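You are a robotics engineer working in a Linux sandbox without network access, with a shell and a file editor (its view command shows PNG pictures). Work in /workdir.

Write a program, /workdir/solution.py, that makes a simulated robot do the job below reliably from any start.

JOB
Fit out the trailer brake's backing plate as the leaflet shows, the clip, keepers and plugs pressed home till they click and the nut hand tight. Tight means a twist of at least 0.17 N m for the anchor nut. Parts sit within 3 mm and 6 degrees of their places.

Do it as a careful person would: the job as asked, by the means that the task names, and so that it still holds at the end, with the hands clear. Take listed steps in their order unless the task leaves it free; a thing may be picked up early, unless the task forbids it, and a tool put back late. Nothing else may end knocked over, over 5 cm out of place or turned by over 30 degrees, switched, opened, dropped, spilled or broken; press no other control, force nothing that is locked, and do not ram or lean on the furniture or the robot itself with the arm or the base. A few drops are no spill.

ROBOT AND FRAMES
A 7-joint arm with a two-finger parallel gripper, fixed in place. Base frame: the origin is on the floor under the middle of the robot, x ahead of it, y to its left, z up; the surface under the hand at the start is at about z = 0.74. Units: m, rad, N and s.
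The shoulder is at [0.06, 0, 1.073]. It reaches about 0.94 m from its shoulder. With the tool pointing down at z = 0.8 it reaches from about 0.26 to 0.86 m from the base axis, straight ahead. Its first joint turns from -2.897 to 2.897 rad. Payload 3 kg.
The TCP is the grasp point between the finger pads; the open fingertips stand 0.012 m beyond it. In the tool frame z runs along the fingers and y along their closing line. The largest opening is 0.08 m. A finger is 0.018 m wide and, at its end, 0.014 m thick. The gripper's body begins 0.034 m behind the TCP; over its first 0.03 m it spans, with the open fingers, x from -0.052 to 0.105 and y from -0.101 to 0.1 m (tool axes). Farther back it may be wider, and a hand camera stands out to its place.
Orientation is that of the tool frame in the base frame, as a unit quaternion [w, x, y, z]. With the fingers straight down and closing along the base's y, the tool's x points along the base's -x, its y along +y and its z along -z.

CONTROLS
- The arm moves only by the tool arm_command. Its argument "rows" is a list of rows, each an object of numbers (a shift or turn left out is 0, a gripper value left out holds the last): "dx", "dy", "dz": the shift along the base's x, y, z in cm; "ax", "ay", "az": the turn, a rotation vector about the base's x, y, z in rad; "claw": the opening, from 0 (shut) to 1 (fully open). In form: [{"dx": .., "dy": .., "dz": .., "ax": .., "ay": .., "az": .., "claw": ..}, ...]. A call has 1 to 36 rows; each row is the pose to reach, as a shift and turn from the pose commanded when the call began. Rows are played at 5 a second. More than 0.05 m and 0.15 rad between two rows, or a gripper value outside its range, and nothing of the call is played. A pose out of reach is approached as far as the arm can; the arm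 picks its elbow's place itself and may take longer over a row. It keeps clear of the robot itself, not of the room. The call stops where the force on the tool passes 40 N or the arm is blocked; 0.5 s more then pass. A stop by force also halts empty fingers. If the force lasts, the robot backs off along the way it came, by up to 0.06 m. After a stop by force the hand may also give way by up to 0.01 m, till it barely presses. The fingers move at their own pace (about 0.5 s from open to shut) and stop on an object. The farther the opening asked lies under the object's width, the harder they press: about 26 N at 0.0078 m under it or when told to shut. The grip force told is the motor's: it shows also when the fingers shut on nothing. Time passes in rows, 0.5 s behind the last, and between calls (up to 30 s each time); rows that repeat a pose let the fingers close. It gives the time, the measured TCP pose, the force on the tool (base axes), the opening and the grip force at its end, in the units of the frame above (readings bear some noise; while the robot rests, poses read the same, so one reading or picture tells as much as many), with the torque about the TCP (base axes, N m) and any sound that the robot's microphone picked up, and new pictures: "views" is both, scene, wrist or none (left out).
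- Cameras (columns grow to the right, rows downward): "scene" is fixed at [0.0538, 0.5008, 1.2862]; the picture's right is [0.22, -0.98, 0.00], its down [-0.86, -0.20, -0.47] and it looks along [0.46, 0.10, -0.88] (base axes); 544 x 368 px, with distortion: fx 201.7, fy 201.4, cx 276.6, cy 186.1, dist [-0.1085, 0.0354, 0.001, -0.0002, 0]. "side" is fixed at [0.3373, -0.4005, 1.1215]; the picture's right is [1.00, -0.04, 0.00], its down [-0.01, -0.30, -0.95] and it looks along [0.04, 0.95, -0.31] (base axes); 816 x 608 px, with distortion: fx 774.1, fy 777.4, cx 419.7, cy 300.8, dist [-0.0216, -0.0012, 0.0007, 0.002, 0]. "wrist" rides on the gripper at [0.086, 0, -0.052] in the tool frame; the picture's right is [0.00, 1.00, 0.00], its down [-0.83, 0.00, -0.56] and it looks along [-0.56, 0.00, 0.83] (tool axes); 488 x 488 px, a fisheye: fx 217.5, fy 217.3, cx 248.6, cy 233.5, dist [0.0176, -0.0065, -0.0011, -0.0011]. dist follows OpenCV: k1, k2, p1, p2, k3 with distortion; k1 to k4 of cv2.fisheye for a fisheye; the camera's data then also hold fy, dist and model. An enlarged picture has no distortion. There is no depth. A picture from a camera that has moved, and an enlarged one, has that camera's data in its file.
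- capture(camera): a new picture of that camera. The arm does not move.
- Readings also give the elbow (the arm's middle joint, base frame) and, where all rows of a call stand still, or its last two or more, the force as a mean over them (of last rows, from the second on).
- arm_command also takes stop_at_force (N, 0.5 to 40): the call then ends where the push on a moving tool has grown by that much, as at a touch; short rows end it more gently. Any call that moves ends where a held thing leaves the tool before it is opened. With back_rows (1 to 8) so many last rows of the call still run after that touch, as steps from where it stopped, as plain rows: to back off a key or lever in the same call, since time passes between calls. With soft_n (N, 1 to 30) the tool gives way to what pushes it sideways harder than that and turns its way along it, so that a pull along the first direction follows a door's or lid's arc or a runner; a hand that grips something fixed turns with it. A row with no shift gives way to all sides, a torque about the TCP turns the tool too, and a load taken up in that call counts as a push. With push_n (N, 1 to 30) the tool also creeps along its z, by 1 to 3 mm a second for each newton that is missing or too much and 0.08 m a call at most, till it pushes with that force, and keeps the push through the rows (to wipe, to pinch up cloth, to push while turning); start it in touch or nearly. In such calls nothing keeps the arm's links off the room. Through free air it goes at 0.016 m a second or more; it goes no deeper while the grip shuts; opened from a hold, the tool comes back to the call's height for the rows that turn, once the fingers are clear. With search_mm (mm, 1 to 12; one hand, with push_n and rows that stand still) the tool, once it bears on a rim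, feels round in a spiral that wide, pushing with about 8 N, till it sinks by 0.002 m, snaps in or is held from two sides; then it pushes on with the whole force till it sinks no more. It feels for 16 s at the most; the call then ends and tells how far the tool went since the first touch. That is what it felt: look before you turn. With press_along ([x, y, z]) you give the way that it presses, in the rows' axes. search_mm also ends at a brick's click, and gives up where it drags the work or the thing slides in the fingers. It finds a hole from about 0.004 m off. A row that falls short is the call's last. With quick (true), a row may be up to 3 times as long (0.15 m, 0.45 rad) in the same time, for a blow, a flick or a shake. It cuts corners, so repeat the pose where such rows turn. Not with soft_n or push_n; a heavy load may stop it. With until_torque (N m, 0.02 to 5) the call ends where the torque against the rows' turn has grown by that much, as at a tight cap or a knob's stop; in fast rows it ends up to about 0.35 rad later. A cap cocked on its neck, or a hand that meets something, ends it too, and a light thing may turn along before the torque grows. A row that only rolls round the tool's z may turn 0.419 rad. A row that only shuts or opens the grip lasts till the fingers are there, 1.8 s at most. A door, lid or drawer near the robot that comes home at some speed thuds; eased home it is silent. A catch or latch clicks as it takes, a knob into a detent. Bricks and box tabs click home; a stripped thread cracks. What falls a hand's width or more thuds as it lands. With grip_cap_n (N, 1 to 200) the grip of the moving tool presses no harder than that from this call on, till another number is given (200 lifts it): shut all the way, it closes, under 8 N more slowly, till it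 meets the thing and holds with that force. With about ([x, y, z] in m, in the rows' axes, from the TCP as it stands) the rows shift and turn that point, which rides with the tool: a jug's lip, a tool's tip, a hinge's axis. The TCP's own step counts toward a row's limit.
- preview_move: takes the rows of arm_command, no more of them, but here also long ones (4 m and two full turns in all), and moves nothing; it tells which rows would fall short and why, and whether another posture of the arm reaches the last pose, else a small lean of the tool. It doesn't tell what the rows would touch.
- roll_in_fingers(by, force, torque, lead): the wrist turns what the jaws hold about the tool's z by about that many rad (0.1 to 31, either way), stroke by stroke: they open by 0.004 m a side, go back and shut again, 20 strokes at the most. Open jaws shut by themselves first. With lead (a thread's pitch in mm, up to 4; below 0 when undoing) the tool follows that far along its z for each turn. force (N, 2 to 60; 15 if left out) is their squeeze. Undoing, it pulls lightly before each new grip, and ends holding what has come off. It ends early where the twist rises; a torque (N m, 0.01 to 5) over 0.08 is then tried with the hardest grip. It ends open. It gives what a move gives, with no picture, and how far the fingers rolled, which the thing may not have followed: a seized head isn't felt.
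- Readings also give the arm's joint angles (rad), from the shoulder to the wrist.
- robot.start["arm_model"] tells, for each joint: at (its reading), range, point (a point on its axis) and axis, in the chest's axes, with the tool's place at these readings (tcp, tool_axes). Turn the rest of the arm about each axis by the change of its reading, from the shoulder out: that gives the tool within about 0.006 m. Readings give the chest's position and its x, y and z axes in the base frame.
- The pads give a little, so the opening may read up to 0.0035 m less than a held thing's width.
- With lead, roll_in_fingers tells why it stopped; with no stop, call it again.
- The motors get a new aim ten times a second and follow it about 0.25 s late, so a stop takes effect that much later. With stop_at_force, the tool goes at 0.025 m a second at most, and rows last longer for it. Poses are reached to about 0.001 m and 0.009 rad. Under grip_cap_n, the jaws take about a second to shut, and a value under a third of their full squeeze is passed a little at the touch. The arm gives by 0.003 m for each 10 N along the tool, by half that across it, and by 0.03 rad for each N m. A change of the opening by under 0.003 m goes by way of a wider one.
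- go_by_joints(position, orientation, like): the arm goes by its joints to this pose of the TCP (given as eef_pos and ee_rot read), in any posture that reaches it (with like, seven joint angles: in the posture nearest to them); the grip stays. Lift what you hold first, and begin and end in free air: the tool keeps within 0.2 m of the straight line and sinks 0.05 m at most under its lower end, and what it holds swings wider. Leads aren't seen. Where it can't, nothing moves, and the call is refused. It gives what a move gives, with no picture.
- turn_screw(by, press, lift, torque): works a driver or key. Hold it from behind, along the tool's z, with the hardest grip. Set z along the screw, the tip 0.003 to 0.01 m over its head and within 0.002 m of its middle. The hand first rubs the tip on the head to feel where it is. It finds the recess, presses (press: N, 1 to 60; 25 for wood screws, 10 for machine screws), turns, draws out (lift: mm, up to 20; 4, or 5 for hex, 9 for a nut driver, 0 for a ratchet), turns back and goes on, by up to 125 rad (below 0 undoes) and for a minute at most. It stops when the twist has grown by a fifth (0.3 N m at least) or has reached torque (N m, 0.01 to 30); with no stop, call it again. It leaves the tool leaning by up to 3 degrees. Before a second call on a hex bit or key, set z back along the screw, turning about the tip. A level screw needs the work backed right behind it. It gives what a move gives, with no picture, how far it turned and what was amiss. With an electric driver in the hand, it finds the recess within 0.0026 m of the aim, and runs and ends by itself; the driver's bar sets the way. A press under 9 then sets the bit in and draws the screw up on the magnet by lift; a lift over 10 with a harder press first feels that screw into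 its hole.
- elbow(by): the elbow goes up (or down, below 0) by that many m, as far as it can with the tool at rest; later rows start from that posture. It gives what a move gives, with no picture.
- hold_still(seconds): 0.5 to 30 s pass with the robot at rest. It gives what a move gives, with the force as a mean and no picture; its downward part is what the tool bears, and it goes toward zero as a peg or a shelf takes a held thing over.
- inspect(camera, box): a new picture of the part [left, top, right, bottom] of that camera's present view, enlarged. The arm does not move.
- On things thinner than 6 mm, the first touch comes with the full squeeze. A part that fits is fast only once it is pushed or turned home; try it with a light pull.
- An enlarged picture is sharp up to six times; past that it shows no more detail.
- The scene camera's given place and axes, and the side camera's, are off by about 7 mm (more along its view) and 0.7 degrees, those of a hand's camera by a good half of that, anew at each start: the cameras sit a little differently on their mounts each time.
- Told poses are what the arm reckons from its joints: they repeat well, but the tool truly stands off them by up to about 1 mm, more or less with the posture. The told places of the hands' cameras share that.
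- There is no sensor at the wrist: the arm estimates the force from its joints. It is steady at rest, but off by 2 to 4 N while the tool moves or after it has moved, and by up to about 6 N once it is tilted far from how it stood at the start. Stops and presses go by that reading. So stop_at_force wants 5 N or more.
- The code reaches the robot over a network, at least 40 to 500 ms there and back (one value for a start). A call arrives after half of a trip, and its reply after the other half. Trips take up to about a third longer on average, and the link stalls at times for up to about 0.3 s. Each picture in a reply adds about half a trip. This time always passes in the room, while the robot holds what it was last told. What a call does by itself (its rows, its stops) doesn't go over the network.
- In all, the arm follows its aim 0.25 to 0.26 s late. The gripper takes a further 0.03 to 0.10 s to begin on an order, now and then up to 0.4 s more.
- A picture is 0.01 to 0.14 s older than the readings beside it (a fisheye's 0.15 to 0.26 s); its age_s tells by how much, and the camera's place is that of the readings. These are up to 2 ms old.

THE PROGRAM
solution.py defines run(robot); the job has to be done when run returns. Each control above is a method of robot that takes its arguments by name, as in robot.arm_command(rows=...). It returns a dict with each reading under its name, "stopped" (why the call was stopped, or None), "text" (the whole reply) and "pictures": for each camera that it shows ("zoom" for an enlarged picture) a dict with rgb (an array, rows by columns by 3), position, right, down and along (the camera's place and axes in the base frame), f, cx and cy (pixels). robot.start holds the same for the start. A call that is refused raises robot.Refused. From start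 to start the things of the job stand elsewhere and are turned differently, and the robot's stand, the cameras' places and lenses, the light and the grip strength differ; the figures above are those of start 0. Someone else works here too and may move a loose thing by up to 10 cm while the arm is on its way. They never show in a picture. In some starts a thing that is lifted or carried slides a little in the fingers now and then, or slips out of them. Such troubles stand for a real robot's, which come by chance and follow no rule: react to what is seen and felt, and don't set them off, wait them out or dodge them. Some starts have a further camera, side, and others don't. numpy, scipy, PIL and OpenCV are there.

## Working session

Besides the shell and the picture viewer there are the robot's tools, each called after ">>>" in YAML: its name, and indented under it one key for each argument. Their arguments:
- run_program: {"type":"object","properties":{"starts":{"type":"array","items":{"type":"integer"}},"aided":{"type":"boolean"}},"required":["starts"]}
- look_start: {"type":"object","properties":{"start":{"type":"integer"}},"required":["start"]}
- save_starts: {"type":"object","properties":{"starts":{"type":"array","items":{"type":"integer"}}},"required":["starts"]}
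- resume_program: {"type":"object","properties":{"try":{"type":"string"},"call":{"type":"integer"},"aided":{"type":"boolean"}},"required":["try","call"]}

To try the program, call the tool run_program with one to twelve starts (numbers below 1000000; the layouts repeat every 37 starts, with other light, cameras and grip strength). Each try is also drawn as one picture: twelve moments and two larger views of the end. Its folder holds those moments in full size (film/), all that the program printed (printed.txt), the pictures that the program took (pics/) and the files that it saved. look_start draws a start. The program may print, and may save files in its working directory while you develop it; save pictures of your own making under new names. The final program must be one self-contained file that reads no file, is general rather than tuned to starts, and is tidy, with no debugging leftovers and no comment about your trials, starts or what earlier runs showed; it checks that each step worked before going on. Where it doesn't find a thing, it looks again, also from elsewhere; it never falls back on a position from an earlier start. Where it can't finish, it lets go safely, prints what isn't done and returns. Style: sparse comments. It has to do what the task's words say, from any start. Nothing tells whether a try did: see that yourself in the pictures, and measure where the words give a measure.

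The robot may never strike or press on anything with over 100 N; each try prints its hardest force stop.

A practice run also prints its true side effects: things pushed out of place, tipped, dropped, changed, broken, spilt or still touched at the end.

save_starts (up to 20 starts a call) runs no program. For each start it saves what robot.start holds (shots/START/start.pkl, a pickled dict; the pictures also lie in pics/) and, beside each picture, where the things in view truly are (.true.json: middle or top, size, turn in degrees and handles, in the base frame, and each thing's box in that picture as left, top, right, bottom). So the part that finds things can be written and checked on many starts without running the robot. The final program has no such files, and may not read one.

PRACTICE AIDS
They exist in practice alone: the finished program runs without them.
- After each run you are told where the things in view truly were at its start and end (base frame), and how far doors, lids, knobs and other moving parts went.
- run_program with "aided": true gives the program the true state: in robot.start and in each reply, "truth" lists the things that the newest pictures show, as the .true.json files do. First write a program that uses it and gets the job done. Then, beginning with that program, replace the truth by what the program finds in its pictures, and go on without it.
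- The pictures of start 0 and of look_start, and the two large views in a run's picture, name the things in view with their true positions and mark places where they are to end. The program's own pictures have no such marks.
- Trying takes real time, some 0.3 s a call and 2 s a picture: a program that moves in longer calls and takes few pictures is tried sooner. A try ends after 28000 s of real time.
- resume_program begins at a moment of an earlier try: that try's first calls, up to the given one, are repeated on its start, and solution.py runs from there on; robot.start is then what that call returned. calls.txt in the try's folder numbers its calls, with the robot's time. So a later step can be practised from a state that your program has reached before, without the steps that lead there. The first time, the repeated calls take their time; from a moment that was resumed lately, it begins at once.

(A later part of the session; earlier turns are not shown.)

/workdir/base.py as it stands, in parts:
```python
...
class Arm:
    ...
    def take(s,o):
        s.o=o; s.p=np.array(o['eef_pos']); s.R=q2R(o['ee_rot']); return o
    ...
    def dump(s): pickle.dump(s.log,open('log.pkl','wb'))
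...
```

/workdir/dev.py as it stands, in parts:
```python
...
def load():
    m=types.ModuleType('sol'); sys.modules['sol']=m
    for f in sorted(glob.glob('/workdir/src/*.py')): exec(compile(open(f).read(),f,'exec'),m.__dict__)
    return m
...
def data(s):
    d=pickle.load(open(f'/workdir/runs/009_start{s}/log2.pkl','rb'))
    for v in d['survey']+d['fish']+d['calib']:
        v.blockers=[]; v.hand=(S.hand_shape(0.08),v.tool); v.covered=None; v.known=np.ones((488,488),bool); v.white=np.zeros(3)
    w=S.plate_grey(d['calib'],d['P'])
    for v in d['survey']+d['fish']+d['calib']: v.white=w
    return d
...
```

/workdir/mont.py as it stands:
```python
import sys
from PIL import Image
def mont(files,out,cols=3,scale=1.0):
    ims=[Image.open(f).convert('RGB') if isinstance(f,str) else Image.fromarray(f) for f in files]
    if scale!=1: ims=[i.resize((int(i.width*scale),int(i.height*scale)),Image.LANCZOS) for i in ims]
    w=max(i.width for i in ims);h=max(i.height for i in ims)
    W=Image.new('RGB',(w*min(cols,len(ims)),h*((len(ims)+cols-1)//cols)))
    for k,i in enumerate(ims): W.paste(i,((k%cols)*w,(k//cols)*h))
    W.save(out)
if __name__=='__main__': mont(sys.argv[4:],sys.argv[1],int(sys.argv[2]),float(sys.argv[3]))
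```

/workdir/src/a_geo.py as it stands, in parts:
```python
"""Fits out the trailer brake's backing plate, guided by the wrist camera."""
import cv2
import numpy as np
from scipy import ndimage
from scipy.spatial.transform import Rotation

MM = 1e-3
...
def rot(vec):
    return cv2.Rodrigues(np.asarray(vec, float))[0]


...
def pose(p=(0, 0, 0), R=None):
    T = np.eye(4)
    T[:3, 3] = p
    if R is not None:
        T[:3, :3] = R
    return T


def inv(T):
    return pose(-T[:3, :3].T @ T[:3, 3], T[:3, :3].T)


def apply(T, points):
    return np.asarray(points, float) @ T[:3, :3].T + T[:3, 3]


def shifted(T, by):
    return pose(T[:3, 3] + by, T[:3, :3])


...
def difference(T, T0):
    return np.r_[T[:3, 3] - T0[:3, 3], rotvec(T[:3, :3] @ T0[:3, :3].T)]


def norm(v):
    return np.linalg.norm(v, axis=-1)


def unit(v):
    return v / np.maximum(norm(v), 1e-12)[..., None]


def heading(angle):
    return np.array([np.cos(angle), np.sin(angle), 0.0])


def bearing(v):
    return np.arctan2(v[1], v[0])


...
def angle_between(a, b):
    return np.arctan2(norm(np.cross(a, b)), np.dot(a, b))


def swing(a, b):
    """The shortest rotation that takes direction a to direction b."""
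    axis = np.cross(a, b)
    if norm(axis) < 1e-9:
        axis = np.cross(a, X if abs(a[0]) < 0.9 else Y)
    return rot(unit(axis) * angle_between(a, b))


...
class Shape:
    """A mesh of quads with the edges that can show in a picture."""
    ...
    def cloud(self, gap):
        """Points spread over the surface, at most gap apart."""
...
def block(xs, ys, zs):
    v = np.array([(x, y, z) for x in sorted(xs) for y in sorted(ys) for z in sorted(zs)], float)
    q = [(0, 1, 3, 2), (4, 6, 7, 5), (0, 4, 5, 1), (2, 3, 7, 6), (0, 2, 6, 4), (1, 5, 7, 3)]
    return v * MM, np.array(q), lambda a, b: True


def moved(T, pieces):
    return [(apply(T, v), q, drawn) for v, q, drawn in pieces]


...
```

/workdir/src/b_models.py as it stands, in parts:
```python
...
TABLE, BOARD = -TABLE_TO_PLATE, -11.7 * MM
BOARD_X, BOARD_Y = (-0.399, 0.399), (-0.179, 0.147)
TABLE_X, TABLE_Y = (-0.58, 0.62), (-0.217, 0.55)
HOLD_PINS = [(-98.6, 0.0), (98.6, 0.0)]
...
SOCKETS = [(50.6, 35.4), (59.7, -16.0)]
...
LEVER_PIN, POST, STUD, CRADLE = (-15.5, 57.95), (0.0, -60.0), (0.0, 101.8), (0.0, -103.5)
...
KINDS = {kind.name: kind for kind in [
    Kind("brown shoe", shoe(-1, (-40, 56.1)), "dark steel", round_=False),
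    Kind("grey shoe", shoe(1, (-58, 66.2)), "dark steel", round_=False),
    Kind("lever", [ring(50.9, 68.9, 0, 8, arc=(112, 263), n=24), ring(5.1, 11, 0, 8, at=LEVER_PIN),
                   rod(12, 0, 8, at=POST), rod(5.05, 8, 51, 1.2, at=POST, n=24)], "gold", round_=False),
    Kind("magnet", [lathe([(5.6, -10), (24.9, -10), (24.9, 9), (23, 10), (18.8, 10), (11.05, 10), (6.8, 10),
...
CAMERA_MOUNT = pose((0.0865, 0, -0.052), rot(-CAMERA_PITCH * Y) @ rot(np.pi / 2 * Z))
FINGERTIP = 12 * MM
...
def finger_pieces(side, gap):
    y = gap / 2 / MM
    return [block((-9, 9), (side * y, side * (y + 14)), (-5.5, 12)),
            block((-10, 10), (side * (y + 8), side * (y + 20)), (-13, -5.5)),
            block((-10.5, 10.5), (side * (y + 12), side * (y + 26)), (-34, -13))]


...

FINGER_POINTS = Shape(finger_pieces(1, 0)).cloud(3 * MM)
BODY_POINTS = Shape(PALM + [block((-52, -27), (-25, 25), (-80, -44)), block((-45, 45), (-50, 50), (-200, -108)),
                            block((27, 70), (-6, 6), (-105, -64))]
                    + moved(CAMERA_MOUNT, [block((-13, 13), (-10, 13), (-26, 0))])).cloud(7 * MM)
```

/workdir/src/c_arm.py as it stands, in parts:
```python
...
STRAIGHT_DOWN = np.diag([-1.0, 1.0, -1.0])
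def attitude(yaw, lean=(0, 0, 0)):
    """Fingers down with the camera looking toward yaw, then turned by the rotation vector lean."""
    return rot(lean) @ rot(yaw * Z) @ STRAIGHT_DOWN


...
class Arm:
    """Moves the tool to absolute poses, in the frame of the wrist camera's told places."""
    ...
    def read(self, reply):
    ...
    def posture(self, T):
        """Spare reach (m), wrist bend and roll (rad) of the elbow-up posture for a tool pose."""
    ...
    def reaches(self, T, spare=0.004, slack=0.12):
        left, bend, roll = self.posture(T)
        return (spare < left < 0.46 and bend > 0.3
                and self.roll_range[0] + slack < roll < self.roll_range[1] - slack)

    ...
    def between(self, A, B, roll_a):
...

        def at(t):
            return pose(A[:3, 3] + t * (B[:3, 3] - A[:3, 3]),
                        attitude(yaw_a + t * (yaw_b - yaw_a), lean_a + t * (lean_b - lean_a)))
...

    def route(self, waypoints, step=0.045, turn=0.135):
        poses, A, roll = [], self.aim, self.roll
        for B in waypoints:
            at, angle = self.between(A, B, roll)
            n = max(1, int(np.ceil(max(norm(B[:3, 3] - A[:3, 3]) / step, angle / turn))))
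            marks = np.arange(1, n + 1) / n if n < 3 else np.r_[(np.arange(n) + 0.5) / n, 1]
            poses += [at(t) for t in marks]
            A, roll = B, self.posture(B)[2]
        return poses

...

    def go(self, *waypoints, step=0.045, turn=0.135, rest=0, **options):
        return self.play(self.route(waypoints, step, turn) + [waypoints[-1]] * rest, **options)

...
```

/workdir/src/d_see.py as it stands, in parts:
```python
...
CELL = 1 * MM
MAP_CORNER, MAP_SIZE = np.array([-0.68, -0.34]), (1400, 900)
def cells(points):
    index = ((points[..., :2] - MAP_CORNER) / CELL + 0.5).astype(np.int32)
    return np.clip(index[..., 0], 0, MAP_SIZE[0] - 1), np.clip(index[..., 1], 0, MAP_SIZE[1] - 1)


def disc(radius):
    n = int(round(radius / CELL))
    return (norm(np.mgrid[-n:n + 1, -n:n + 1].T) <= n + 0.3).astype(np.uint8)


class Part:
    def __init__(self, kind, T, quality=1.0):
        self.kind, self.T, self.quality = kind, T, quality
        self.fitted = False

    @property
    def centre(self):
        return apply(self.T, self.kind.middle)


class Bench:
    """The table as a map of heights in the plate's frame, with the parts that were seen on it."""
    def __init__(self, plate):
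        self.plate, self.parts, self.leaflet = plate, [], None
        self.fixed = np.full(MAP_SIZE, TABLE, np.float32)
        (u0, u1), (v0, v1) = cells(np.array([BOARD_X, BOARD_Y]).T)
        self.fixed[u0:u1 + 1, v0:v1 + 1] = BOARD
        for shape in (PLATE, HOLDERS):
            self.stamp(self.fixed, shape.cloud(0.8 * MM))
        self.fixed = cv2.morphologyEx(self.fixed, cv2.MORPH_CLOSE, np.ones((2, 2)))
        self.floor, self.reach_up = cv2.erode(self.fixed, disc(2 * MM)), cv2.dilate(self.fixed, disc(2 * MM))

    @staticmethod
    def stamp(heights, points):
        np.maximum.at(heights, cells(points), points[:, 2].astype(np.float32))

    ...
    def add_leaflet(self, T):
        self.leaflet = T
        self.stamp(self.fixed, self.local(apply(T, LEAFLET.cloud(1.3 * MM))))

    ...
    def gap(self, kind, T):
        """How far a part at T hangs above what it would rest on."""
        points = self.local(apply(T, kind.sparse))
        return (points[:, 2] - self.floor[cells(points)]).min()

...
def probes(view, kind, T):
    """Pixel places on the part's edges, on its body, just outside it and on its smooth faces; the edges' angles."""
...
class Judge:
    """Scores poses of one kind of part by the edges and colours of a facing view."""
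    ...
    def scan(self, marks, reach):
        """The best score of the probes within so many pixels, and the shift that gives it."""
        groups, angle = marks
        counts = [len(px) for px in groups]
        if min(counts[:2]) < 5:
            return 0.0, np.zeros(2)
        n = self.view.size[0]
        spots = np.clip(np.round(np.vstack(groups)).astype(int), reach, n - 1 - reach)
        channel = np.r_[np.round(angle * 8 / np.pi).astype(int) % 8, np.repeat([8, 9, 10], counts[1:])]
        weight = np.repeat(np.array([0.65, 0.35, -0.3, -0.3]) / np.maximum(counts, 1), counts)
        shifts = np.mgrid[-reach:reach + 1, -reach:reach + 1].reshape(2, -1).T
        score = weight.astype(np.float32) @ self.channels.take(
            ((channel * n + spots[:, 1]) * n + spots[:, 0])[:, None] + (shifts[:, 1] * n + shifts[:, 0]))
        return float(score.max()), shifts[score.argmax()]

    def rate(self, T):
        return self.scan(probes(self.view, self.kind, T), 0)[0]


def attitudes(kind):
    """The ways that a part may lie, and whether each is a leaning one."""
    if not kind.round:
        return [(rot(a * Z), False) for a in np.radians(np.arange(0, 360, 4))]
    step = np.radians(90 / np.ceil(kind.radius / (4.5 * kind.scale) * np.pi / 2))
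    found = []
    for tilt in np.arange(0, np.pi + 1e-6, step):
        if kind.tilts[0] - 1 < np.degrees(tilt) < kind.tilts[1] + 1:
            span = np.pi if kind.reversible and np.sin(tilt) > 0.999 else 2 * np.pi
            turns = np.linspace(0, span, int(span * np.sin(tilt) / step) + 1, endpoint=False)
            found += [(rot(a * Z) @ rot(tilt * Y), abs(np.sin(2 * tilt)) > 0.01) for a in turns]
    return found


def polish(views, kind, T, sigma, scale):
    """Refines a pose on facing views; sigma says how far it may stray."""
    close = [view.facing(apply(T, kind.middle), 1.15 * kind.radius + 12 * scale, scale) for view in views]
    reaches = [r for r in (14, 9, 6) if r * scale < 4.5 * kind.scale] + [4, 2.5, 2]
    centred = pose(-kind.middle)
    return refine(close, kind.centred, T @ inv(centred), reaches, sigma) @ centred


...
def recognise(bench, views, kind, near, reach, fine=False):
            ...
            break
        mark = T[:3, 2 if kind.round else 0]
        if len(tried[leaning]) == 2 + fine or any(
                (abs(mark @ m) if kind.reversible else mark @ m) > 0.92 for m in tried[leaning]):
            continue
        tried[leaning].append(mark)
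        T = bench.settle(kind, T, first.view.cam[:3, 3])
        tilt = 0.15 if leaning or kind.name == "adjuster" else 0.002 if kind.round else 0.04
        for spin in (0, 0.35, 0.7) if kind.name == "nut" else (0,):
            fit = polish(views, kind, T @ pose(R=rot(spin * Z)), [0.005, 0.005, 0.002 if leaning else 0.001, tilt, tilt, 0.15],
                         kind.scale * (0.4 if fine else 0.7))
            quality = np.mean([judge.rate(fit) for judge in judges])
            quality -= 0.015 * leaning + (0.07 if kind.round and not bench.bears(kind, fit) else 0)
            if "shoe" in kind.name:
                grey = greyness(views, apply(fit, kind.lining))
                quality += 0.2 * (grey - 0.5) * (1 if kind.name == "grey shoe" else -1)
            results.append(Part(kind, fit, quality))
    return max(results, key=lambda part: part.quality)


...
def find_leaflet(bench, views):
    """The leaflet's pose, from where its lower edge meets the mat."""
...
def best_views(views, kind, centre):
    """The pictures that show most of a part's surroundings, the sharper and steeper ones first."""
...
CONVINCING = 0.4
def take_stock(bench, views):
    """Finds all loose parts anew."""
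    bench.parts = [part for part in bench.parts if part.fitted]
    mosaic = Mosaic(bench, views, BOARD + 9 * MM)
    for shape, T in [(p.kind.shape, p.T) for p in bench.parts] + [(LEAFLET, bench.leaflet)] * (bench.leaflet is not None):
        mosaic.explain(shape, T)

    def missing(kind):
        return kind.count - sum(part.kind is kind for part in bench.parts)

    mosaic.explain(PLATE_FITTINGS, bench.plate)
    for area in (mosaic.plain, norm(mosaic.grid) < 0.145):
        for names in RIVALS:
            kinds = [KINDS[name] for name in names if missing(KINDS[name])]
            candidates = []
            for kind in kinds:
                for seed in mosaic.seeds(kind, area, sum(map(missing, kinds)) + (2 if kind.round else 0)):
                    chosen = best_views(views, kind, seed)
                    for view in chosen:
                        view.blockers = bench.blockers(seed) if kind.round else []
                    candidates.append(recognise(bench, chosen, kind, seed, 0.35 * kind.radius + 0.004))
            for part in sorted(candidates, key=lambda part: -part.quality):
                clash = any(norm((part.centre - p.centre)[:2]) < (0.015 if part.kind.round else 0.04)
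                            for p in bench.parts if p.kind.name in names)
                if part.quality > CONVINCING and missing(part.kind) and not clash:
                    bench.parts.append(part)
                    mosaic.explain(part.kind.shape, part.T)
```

```bash
cd /workdir && python3 - <<'E'
s=open('src/d_see.py').read()
s=s.replace("np.array([0.65, 0.35, -0.3, -0.3])","np.array([0.65, 0.35, -0.3, -0.3 * (self.kind.radius < 0.03)])")
s=s.replace('''            quality = np.mean([judge.rate(fit) for judge in judges])
''','''            if not kind.round:
                slid = [fit @ pose(R=rot(a * Z)) for a in np.radians(np.arange(-7.5, 8, 1.5))]
                fit = polish(views, kind, max(slid, key=judges[-1].rate), sigma, scale)
            quality = np.mean([judge.rate(fit) for judge in judges])
''')
s=s.replace('''        for spin in (0, 0.35, 0.7) if kind.name == "nut" else (0,):
            fit = polish(views, kind, T @ pose(R=rot(spin * Z)), [0.005, 0.005, 0.002 if leaning else 0.001, tilt, tilt, 0.15],
                         kind.scale * (0.4 if fine else 0.7))
''','''        sigma = [0.005, 0.005, 0.002 if leaning else 0.001, tilt, tilt, 0.15]
        scale = kind.scale * (0.4 if fine else 0.7)
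        for spin in (0, 0.35, 0.7) if kind.name == "nut" else (0,):
            fit = polish(views, kind, T @ pose(R=rot(spin * Z)), sigma, scale)
''')
s=s.replace("        self.fitted = False\n","        self.fitted = self.confirmed = False\n")
s=s.replace('''    """Finds all loose parts anew."""
    bench.parts = [part for part in bench.parts if part.fitted]
''','''    """Finds the loose parts anew, but for those that were seen closely and are still there."""
    bench.parts = [p for p in bench.parts if p.fitted or p.confirmed and Judge(
        bench, best_views(views, p.kind, p.centre)[0], p.kind, p.centre, 0).rate(p.T, 2) > CONVINCING]
''')
s=s.replace('''    def rate(self, T):
        return self.scan(probes(self.view, self.kind, T), 0)[0]''','''    def rate(self, T, reach=0):
        return self.scan(probes(self.view, self.kind, T), reach)[0]''')
s=s.replace('''        (u0, u1), (v0, v1) = cells(np.array([BOARD_X, BOARD_Y]).T)
        self.fixed[u0:u1 + 1, v0:v1 + 1] = BOARD
''','''        (u0, u1), (v0, v1) = cells(np.array([BOARD_X, BOARD_Y]).T)
        self.fixed[u0:u1 + 1, v0:v1 + 1] = BOARD
''')
s=s.replace('''cv2.dilate(self.fixed, disc(2 * MM))
''','''cv2.dilate(self.fixed, disc(2 * MM))
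        self.fixed[:, :cells(np.array([0, TABLE_Y[0] - 0.006]))[1]] = TABLE - 0.04
''')
open('src/d_see.py','w').write(s)

s=open('src/b_models.py').read()
a=s.index("FINGER_POINTS =")
s=s[:a]+'''FINGER_POINTS = Shape(finger_pieces(1, 0)).cloud(3 * MM)
BODY_POINTS = Shape([block((-21, 21), (-103, 103), (-50, -32)), block((-29, 29), (-103, 103), (-108, -50)),
                     block((-54, -27), (-27, 27), (-82, -42)), block((-46, 46), (-50, 50), (-200, -108)),
                     block((27, 70), (-7, 7), (-105, -62))]
                    + moved(CAMERA_MOUNT, [block((-15, 15), (-12, 15), (-28, 2))])).cloud(7 * MM)


@functools.cache
def hand_points(*gaps):
    """Points on the hand with the fingers at each of these openings, and the corners among them."""
    points = np.vstack([(FINGER_POINTS + gap / 2 * Y) * [1, side, 1] for gap in gaps for side in (-1, 1)] + [BODY_POINTS])
    return points, points[ConvexHull(points).vertices]
'''
open('src/b_models.py','w').write(s)
s=open('src/a_geo.py').read()
s=s.replace("import cv2\nimport numpy as np\nfrom scipy import ndimage\n","import functools\n\nimport cv2\nimport numpy as np\nfrom scipy.spatial import ConvexHull\n")
open('src/a_geo.py','w').write(s)

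s=open('src/c_arm.py').read()
a=s.index("        def at(t):\n            return pose(A"); b=s.index("    def route(")
s=s[:a]+'''        out_a, out_b = ((T[:3, 3] - self.shoulder) * [1, 1, 0] for T in (A, B))
        far = norm(out_b - out_a) > 0.1

        def at(t):
            T = pose(A[:3, 3] + t * (B[:3, 3] - A[:3, 3]),
                     attitude(yaw_a + t * (yaw_b - yaw_a), lean_a + t * (lean_b - lean_a)))
            out = out_a + t * (out_b - out_a)
            if far:
                T = shifted(T, unit(out) * max(0, min(0.4, norm(out_a), norm(out_b)) - norm(out)))
            if far or turn > 0.2:
                T = shifted(T, unit(out) * min(0, self.posture(T)[0] - 0.02 * min(1, 5 * t, 5 - 5 * t)))
            return T if t < 1 else B
        turn = abs(yaw_b - yaw_a) + norm(lean_b - lean_a)
        return at, turn

'''+s[b:]
s=s.replace("def route(self, waypoints, step=0.045, turn=0.135):","def route(self, waypoints, step=0.04, turn=0.135):").replace("def go(self, *waypoints, step=0.045,","def go(self, *waypoints, step=0.04,")
open('src/c_arm.py','w').write(s)
E
cat > src/e_plan.py <<'E'


# ---------------------------------------------------------------- planning grasps

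MARGINS = (1 * MM, 2 * MM, 4 * MM, 7 * MM)
CRAMPED = {1 * MM: 0.7, 2 * MM: 0.25, 4 * MM: 0.08, 7 * MM: 0.0}
FLIPPED = pose(R=rot(np.pi * X))

# The round band that the fingers take: its radius and its ends along the axis, in mm.
BANDS = {"green spring": (10.9, -4.5, 4.5), "magnet": (24.9, -10, 9), "clip": (9, -6.8, 6), "plug": (10.95, -2.45, 7.5),
         "seat": (10.95, -2.7, 2.7), "red spring": (8.45, -9, 9), "keeper": (10.95, -5.4, 4.6),
         "washer": (21.95, -1.6, 1.6), "nut": (11.1, -5, 5), "adjuster": (7, 13, 31)}


def spun(angle):
    return pose(R=rot(angle * Z))


class Obstacles:
    """The heights that the hand has to stay above."""

    def __init__(self, bench, without=None, extra=None):
        self.into = inv(bench.plate)
        self.heights = bench.heights(without)
        if extra is not None:
            bench.stamp(self.heights, bench.local(extra))
        self.grown = [cv2.dilate(self.heights, disc(margin)) for margin in MARGINS]

    def depth(self, T, points, margin=0):
        """How far the points at T dip into the obstacles, widened by that one of the margins."""
        local = apply(self.into @ T, points)
        return (self.grown[margin][cells(local)] - local[:, 2]).max()

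    def room(self, T, *gaps):
        """The widest margin that the hand at T keeps, or 0."""
        points, corners = hand_points(*gaps)
        if self.depth(T, corners) > -0.7 * MM:
            return 0
        local = apply(self.into @ T, points)
        index, lowest = cells(local), local[:, 2] - 0.7 * MM
        kept = 0
        for margin, grown in zip(MARGINS, self.grown):
            if (grown[index] > lowest).any():
                break
            kept = margin
        return kept


class Grasp:
    """The tool's pose in the part's frame, and the width between the pads."""

    def __init__(self, G, width, cost, spins=(0.0,)):
        self.G, self.width, self.cost, self.spins = G, width, cost, spins


def band_grasps(kind, slants):
    """Grasps across a round part, with the tool at these slants to the part's axis."""
    radius, low, high = np.array(BANDS[kind.name]) * MM
    along = np.linspace(-0.5, 0.5, 21) * (high - low)
    spins = np.radians(np.arange(30, 390, 60) if kind.name == "nut" else np.arange(0, 360, 15))
    grasps = []
    for slant in np.radians(slants):
        R = STRAIGHT_DOWN @ rot(slant * Y)
        for x in (0, -3, 3, -6, 6) if abs(slant) > 0.45 else (0,):
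            for z in (2, 4, 6, 7.5, 9, 10, 10.6, 11.2) if x == 0 else (6, 9, 10.6):
                spot = np.array([x, 0, z]) * MM
                line = spot + along[:, None] * R[2]
                length = ((abs(line[:, 0]) < 8 * MM) & (abs(line[:, 2] - 3.5 * MM) < 8.2 * MM)).mean() * (high - low)
                if length >= min(0.6 * (high - low), 6 * MM):
                    cost = 1.5 * (1 - length / min(high - low, 0.016)) + 0.02 * abs(x) + 0.01 * z
                    grasps.append(Grasp(pose((low + high) / 2 * Z - R @ spot, R), 2 * radius, max(cost, 0.01 * z), spins))
                    grasps[-1].slant = slant
    return grasps


def end_grasps(width, back):
    """Grasps on two faces square to a round part's axis, the pads' tips so far back from the axis."""
    R = np.array([Y, Z, X]).T
    return [Grasp(pose(-R[:, 2] * (FINGERTIP + back), R @ rot(turn * Z)), width, 0, np.radians(np.arange(0, 360, 10)))
            for turn in (0, np.pi)]


def arc_grasps(angles, best, radius, tips, width, slants):
    """Grasps across an arc round the plate's centre."""
    grasps = []
    for angle in angles:
        for turn in (-90, 90):
            for slant in np.radians(slants):
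                R = attitude(np.radians(angle + turn)) @ rot(slant * Y)
                tip = radius * heading(np.radians(angle)) + (tips + 9 * MM * abs(np.sin(slant))) * Z
                grasps.append(Grasp(pose(tip - FINGERTIP * R[:, 2], R), width, ((angle - best) / 25) ** 2 + 2 * abs(slant)))
    return grasps


def fitting_grasps(kind):
    """The grasps in which a part can be put in its place."""
    if kind.name == "lever":
        return arc_grasps(range(140, 241, 5), 192, 59.9 * MM, 1.2 * MM, 18 * MM, (0, -12, 12, 25))
    if "shoe" in kind.name:
        angles = np.arange(-32, 50, 3)
        return arc_grasps(*((angles, 6) if kind.name == "grey shoe" else (180 - angles, 174)),
                          121.7 * MM, 23.2 * MM, 7 * MM, (0, -12, 12, -24, 24, 36))
    if kind.name == "adjuster":
        return end_grasps(5.8 * MM, 8.2 * MM)
    grasps = band_grasps(kind, (0,) if kind.name in ("nut", "washer") else (0, -8, 8, -16, 16, 24))
    for grasp in grasps:
        grasp.cost += 2.5 * abs(grasp.slant)
    return grasps


def way_out(T):
    """The most upward direction in which open fingers leave a part."""
    return unit(Z - T[2, 1] * T[:3, 1])


class Planner:
    def __init__(self, arm, bench):
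        self.arm, self.bench = arm, bench
        self.failed = []

    def strain(self, T):
        """The cost of a tool pose for the arm, infinite if it is out of reach."""
        if T[2, 2] > -0.45 or not self.arm.reaches(T):
            return np.inf
        spare, _, roll = self.arm.posture(T)
        tried = sum(norm(difference(T, F) * [1, 1, 1, 0.04, 0.04, 0.04]) < 0.012 for F in self.failed)
        return 0.5 * (1 + T[2, 2]) + 10 * max(0, 0.03 - spare) + 0.015 * abs(roll - self.arm.roll) + 0.6 * tried

    def best_hold(self, obstacles, poses, width, bound, closed=True):
        """Of these tool poses the cheapest below the bound: its cost, itself and the opening to use."""
        best = bound, None, None
        for T in poses:
            if T[2, 2] > -0.45:
                continue
            for spare, extra in ((8 * MM, 0), (4.5 * MM, 0.3)):
                gaps = (width + spare, width)[:1 + closed]
                room = obstacles.room(T, *gaps)
                if room and abs(T[2, 1]) > 0.05:
                    room = min([room] + [obstacles.room(shifted(T, d * way_out(T)), gaps[0]) for d in (0.008, 0.025)])
                if room and CRAMPED[room] + extra < best[0]:
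                    cost = CRAMPED[room] + extra + self.strain(T)
                    if cost < best[0]:
                        best = cost, T, gaps[0]
                    if room > 1.5 * MM:
                        break
        return best

    def taking(self, obstacles, part, grasp, bound):
        kind = part.kind
        sides = [part.T] + [part.T @ FLIPPED] * kind.reversible
        poses = [T @ spun(spin) @ grasp.G for T in sides for spin in grasp.spins]
        return self.best_hold(obstacles, poses, grasp.width, bound, kind.round and kind.name != "adjuster")

    def placing(self, obstacles, kind, goal, G, width):
        """The best tool pose that has a part, held with G, in its place."""
        if kind.name == "adjuster":
            spin = bearing(goal[:3, :3].T @ -Z) - bearing(G[:3, 2])
            poses = [goal @ spun(spin) @ G, goal @ spun(bearing(goal[:3, :3].T @ -Z)) @ FLIPPED @ spun(-bearing(G[:3, 2])) @ G]
        elif kind.round:
            G = FLIPPED @ G if kind.reversible and G[2, 2] > 0 else G
            poses = [goal @ spun(spin) @ G for spin in np.radians(np.arange(0, 360, 10))]
        else:
            poses = [goal @ G]
        return self.best_hold(obstacles, poses, width, 9, False)

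    def obstacles_for(self, part, goal):
        """The obstacles for taking the part and for placing it."""
        own = None if part.kind.round else apply(goal, part.kind.cloud)
        return Obstacles(self.bench, part if part.kind.round else None), Obstacles(self.bench, part, own)

    def direct(self, part, goal):
        """A tool pose and opening that take the part so that it can go straight to its place, and the width."""
        here, there = self.obstacles_for(part, goal)
        best = 4.0, None
        for grasp in sorted(fitting_grasps(part.kind), key=lambda grasp: grasp.cost):
            if grasp.cost >= best[0]:
                break
            cost, T, opening = self.taking(here, part, grasp, best[0] - grasp.cost)
            if T is not None:
                cost += grasp.cost + self.placing(there, part.kind, goal, grasp.G, grasp.width)[0]
                if cost < best[0]:
                    best = cost, (T, opening, grasp.width)
        return best[1]

    def free_spots(self, obstacles, kind, near):
        """Flat, open places within easy reach, the best first."""
        heights = obstacles.heights
        steps = cv2.dilate(heights, np.ones((3, 3))) - cv2.erode(heights, np.ones((3, 3))) > 1.5 * MM
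        flat, wide = (cv2.distanceTransform((~mask).astype(np.uint8), cv2.DIST_L2, 3)[::8, ::8] * CELL
                      for mask in (steps | (heights > BOARD + MM), heights > BOARD + 6 * MM))
        grid = np.dstack([*np.mgrid[:MAP_SIZE[0]:8, :MAP_SIZE[1]:8] * CELL + MAP_CORNER[:, None, None], heights[::8, ::8]])
        points = apply(self.bench.plate, grid)
        out = norm((points - self.arm.shoulder)[..., :2])
        worth = np.minimum(wide, 0.11) - 0.03 * norm(points - near) - 0.3 * np.maximum(abs(out - 0.54) - 0.1, 0)
        worth[(flat < min(kind.radius, 0.06) + 0.012) | (out > 0.75) | (out < 0.34) | (abs(grid[..., 0]) > 0.5)
              | (abs(grid[..., 1] - 0.04) > 0.2)] = -9
        spots = []
        while len(spots) < 10 and worth.max() > -9:
            spots.append(points[np.unravel_index(worth.argmax(), worth.shape)])
            worth[norm(points - spots[-1]) < 0.04] = -9
        return spots

    def laying(self, obstacles, spots, kind, G, width):
        """How to set down a part held with G as near upright as can be: the cost, the tool's pose and the opening."""
        if kind.reversible and G[2, 2] > 0:
            G = FLIPPED @ G
        options = []
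        for tilt in np.radians(np.arange(-40, 54, 3)):
            R = attitude(0) @ rot(tilt * Y)
            lean = angle_between((R @ G[:3, :3].T)[:, 2], Z)
            if not kind.round:
                rests = [(0, 0.0)]
            elif kind.name == "adjuster":
                rests = [(np.pi / 2, 0.0)]
            else:
                rests = [(0, 0.0), (np.pi / 2, 2.0), (np.pi, 4.0)]
            options += [(cost + 6 * (lean - rest) ** 2 + 0.2 * tilt ** 2, R) for rest, cost in rests if abs(lean - rest) < 0.3]
        best = np.inf, None, None
        for cost, R in sorted(options, key=lambda option: option[0]):
            body = apply(pose(R=R) @ inv(G), kind.sparse)
            foot = np.r_[apply(pose(R=R) @ inv(G), kind.middle)[:2], body[:, 2].min()]
            tips, corners = (points @ R[2] - foot[2] for points in (FINGER_POINTS, hand_points(width)[1]))
            drop = max(1.2 * MM - tips.min(), 0)
            cost += 120 * drop
            if cost > best[0] - 0.15 or drop > 4 * MM or corners.min() + drop < -8 * MM:
                continue
            for k, spot in enumerate(spots):
                poses = [pose(spot + drop * Z, rot(yaw * Z)) @ pose(-foot, R) for yaw in np.radians(np.arange(0, 360, 30))]
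                poses = [T for T in poses if obstacles.depth(T @ inv(G), kind.sparse, 2) < MM]
                found, T, opening = self.best_hold(obstacles, poses, width, best[0] - cost - 0.03 * k, False)
                if T is not None:
                    best = cost + found + 0.03 * k, T, opening
                    break
        return best

    def indirect(self, part):
        """Like direct, for a grasp in which the part can be set down more handily."""
        kind = part.kind
        here = Obstacles(self.bench, part if kind.round else None)
        spots = self.free_spots(Obstacles(self.bench, part), kind, part.centre)
        if kind.round:
            grasps = band_grasps(kind, range(-100, 101, 5) if kind.reversible else range(-180, 180, 5))
            for grasp in grasps:
                beyond = max(grasp.slant - 0.8, -0.5 - grasp.slant, 0)
                grasp.guess = 0 if kind.name == "adjuster" else 2 * round(beyond / 1.57 + 0.3) + 6 * min(beyond % 1.57, 0.3) ** 2
            if kind.name != "adjuster" and kind.radius < 0.02:
                ends = end_grasps(np.ptp(kind.cloud[:, 2]), -5 * MM)
                for grasp in ends:
                    grasp.guess, grasp.cost = 2, 0.8
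                grasps += ends
        else:
            grasps = fitting_grasps(kind)
            for grasp in grasps:
                grasp.guess = 0
        takes, bound = [], np.inf
        for grasp in sorted(grasps, key=lambda grasp: grasp.cost + grasp.guess):
            if grasp.cost + grasp.guess > bound:
                break
            cost, T, opening = self.taking(here, part, grasp, 3)
            if T is not None:
                takes.append((cost + grasp.cost + grasp.guess, cost + grasp.cost, T, opening, grasp.width))
                bound = min(bound, takes[-1][0] + 0.8)
        there = Obstacles(self.bench, part)
        best = np.inf, None
        for _, cost, T, opening, width in sorted(takes, key=lambda take: take[0])[:25]:
            cost += self.laying(there, spots[:3], kind, inv(part.T) @ T, width)[0]
            if cost < best[0]:
                best = cost, (T, opening, width)
        return best[1]
E
cat > t9.py <<'E'
from dev import *
from sol import *
import time,os
class R:
    def __init__(s,n): s.start=pickle.load(open(f'shots/{n}/start.pkl','rb'))
def at(x,y,z,Rm=None): return pose(np.array([x,y,z])*MM,Rm)
GO=[('lever',at(0,0,0)),('green spring',at(*POST,14.1)),('magnet',at(*POST,30.2)),('clip',at(*POST,47)),('brown shoe',at(0,0,0)),('grey shoe',at(0,0,0))]+[('plug',at(*p,10.25)) for p in SOCKETS]+[('adjuster',at(*CRADLE,18,rot(np.pi/2*Y)))]+[(n,at(*p,z)) for n,z in(('seat',24.3),('red spring',37.8),('keeper',54.5)) for p in HOLD_PINS]+[('washer',at(*STUD,23.8)),('nut',at(*STUD,31.4))]
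for s in map(int,sys.argv[1:]):
    d=data(s); bench=Bench(d['P']); views=d['survey']+d['fish']
    f=f'tmp/stock{s}.pkl'
    if not os.path.exists(f):
        bench.add_leaflet(find_leaflet(bench,views)); take_stock(bench,views); pickle.dump((bench.leaflet,[(p.kind.name,p.T) for p in bench.parts]),open(f,'wb'))
    L,ps=pickle.load(open(f,'rb')); bench.add_leaflet(L); bench.parts=[Part(KINDS[n],T) for n,T in ps]
    arm=Arm(R(s)); pl=Planner(arm,bench); print('==',s); line=''
    for n,g in GO:
        goal=d['P']@g; p=[p for p in bench.parts if p.kind.name==n and not p.fitted][0]; 
        for k in range(5):
            t=time.time(); plan=pl.direct(p,goal); tilt=round(np.degrees(angle_between(p.T[:3,2],Z)))
            if plan:
                T,o,w=plan; G=inv(p.T)@T; c,Tp,o2=pl.placing(pl.obstacles_for(p,goal)[1],p.kind,goal,G,w)
                line+=f"{n}[{tilt}] t{np.degrees(angle_between(T[:3,2],-Z)):.0f}/{np.degrees(angle_between(Tp[:3,2],-Z)):.0f} "+(f"z{inv(G)[2,3]*1e3:.0f}" if p.kind.round else f"a{np.degrees(bearing(G[:3,3]))%360:.0f}")+f" c{c:.1f} {time.time()-t:.1f}s; "; break
            plan=pl.indirect(p)
            if not plan: line+=f'\n  {n} [{tilt}] NO PLAN {np.round(bench.local(p.centre),3)}\n'; break
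            T,o,w=plan; G=inv(p.T)@T; ob=Obstacles(bench,p); c,Tp,o2=pl.laying(ob,pl.free_spots(ob,p.kind,p.centre),p.kind,G,w)
            Q=Tp@inv(G); a=angle_between(Q[:3,2],Z); rest=round(a/(np.pi/2))*np.pi/2
            line+=f"\n  {n}[{tilt}] REGRASP tool {np.degrees(angle_between(T[:3,2],-Z)):.0f}/{np.degrees(angle_between(Tp[:3,2],-Z)):.0f} -> part {np.degrees(a):.0f} at {np.round(bench.local(Q[:3,3]),2)} c{c:.1f} {time.time()-t:.1f}s\n"
            ax=np.sin(rest)*unit(Q[:3,2]*[1,1,0]+1e-9*X)+np.cos(rest)*Z; Q=pose(Q[:3,3],swing(Q[:3,2],ax)@Q[:3,:3]); p.T=shifted(Q,-bench.gap(p.kind,Q)*Z)
        p.T,p.fitted=goal,True
    print(line)
E
export OMP_NUM_THREADS=1 OPENBLAS_NUM_THREADS=1; (python3 t9.py 0 > tmp/o1.txt 2>&1 & python3 t9.py 13 > tmp/o2.txt 2>&1; wait); cat tmp/o1.txt tmp/o2.txt
```

```text
== 0
lever[1] t1/0 a195 c0.7 0.1s; green spring[0] t0/0 z8 c0.0 0.2s; magnet[0] t0/0 z3 c0.0 0.2s; 
  clip[180] REGRASP tool 50/31 -> part 99 at [-0.26 -0.15 -0.  ] c2.4 1.4s

  clip[90] REGRASP tool 50/31 -> part 9 at [-0.26 -0.15 -0.  ] c0.3 0.7s
clip[0] t0/0 z7 c0.0 0.2s; brown shoe[2] t2/0 a167 c0.3 0.1s; grey shoe[1] t1/0 a13 c0.3 0.1s; 
  plug[90] REGRASP tool 0/1 -> part 89 at [-0.29 -0.07 -0.  ] c2.0 1.5s

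  plug[90] REGRASP tool 50/34 -> part 6 at [-0.29 -0.07 -0.  ] c0.3 0.7s
plug[0] t8/8 z5 c0.3 0.5s; 
  plug[90] REGRASP tool 50/34 -> part 6 at [ 0.5  -0.04 -0.01] c0.3 0.7s
plug[0] t0/0 z12 c0.1 0.4s; 
  adjuster[89] REGRASP tool 11/11 -> part 89 at [ 0.46 -0.12 -0.01] c0.0 3.3s

  adjuster[90] REGRASP tool 10/11 -> part 89 at [ 0.46 -0.12 -0.01] c0.0 2.6s

  adjuster[90] REGRASP tool 10/11 -> part 89 at [ 0.46 -0.12 -0.01] c0.0 2.5s

  adjuster[90] REGRASP tool 10/11 -> part 89 at [ 0.46 -0.12 -0.01] c0.0 2.5s

  adjuster[90] REGRASP tool 10/11 -> part 89 at [ 0.46 -0.12 -0.01] c0.0 2.6s
seat[0] t0/0 z11 c0.3 0.4s; seat[0] t0/0 z11 c0.3 0.4s; red spring[0] t0/0 z6 c0.1 0.1s; red spring[0] t0/0 z2 c0.1 0.1s; keeper[0] t0/0 z9 c0.0 0.2s; keeper[0] t0/0 z9 c0.0 0.2s; 
  washer[0] REGRASP tool 5/1 -> part 4 at [ 0.33 -0.01 -0.01] c0.1 2.1s
washer[0] t0/0 z11 c0.0 0.2s; 
  nut[28] REGRASP tool 16/29 -> part 1 at [ 0.43 -0.16 -0.01] c0.1 0.7s

  nut[0] REGRASP tool 5/5 -> part 0 at [ 0.43 -0.16 -0.01] c0.1 0.7s

  nut[0] REGRASP tool 5/5 -> part 0 at [ 0.43 -0.16 -0.01] c0.1 0.7s

  nut[0] REGRASP tool 5/5 -> part 0 at [ 0.43 -0.16 -0.01] c0.1 0.7s

  nut[0] REGRASP tool 5/5 -> part 0 at [ 0.43 -0.16 -0.01] c0.1 0.7s

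== 13
lever[1] t1/0 a195 c0.7 0.2s; green spring[0] t8/8 z9 c0.0 0.3s; magnet[0] t0/0 z3 c0.0 0.2s; clip[0] t0/0 z7 c0.0 0.2s; brown shoe[2] t2/0 a167 c0.3 0.2s; 
  grey shoe [6] NO PLAN [0.345 0.139 0.008]
plug[0] t8/8 z5 c0.3 0.4s; plug[0] t0/0 z12 c0.0 0.3s; adjuster[91] t1/0 z20 c0.0 0.1s; 
  seat[0] REGRASP tool 10/4 -> part 6 at [-0.29 -0.05 -0.01] c0.2 2.7s
seat[0] t0/0 z11 c0.3 0.2s; 
  seat[0] REGRASP tool 5/4 -> part 1 at [-0.29 -0.05 -0.01] c0.2 2.0s
seat[0] t0/0 z11 c0.6 0.2s; red spring[0] t16/16 z6 c0.1 0.4s; red spring[0] t0/0 z2 c0.1 0.2s; keeper[0] t0/0 z7 c0.0 0.2s; keeper[0] t0/0 z9 c0.0 0.2s; washer[0] t0/0 z4 c0.1 0.2s; 
  nut[0] REGRASP tool 5/5 -> part 0 at [-0.26 -0.15 -0.01] c0.1 0.7s

  nut[0] REGRASP tool 5/5 -> part 0 at [-0.26 -0.15 -0.01] c0.1 0.8s

  nut[0] REGRASP tool 5/5 -> part 0 at [-0.26 -0.15 -0.01] c0.1 0.8s

  nut[0] REGRASP tool 5/5 -> part 0 at [-0.26 -0.15 -0.01] c0.1 0.8s

  nut[0] REGRASP tool 5/5 -> part 0 at [-0.26 -0.15 -0.01] c0.1 0.8s
```

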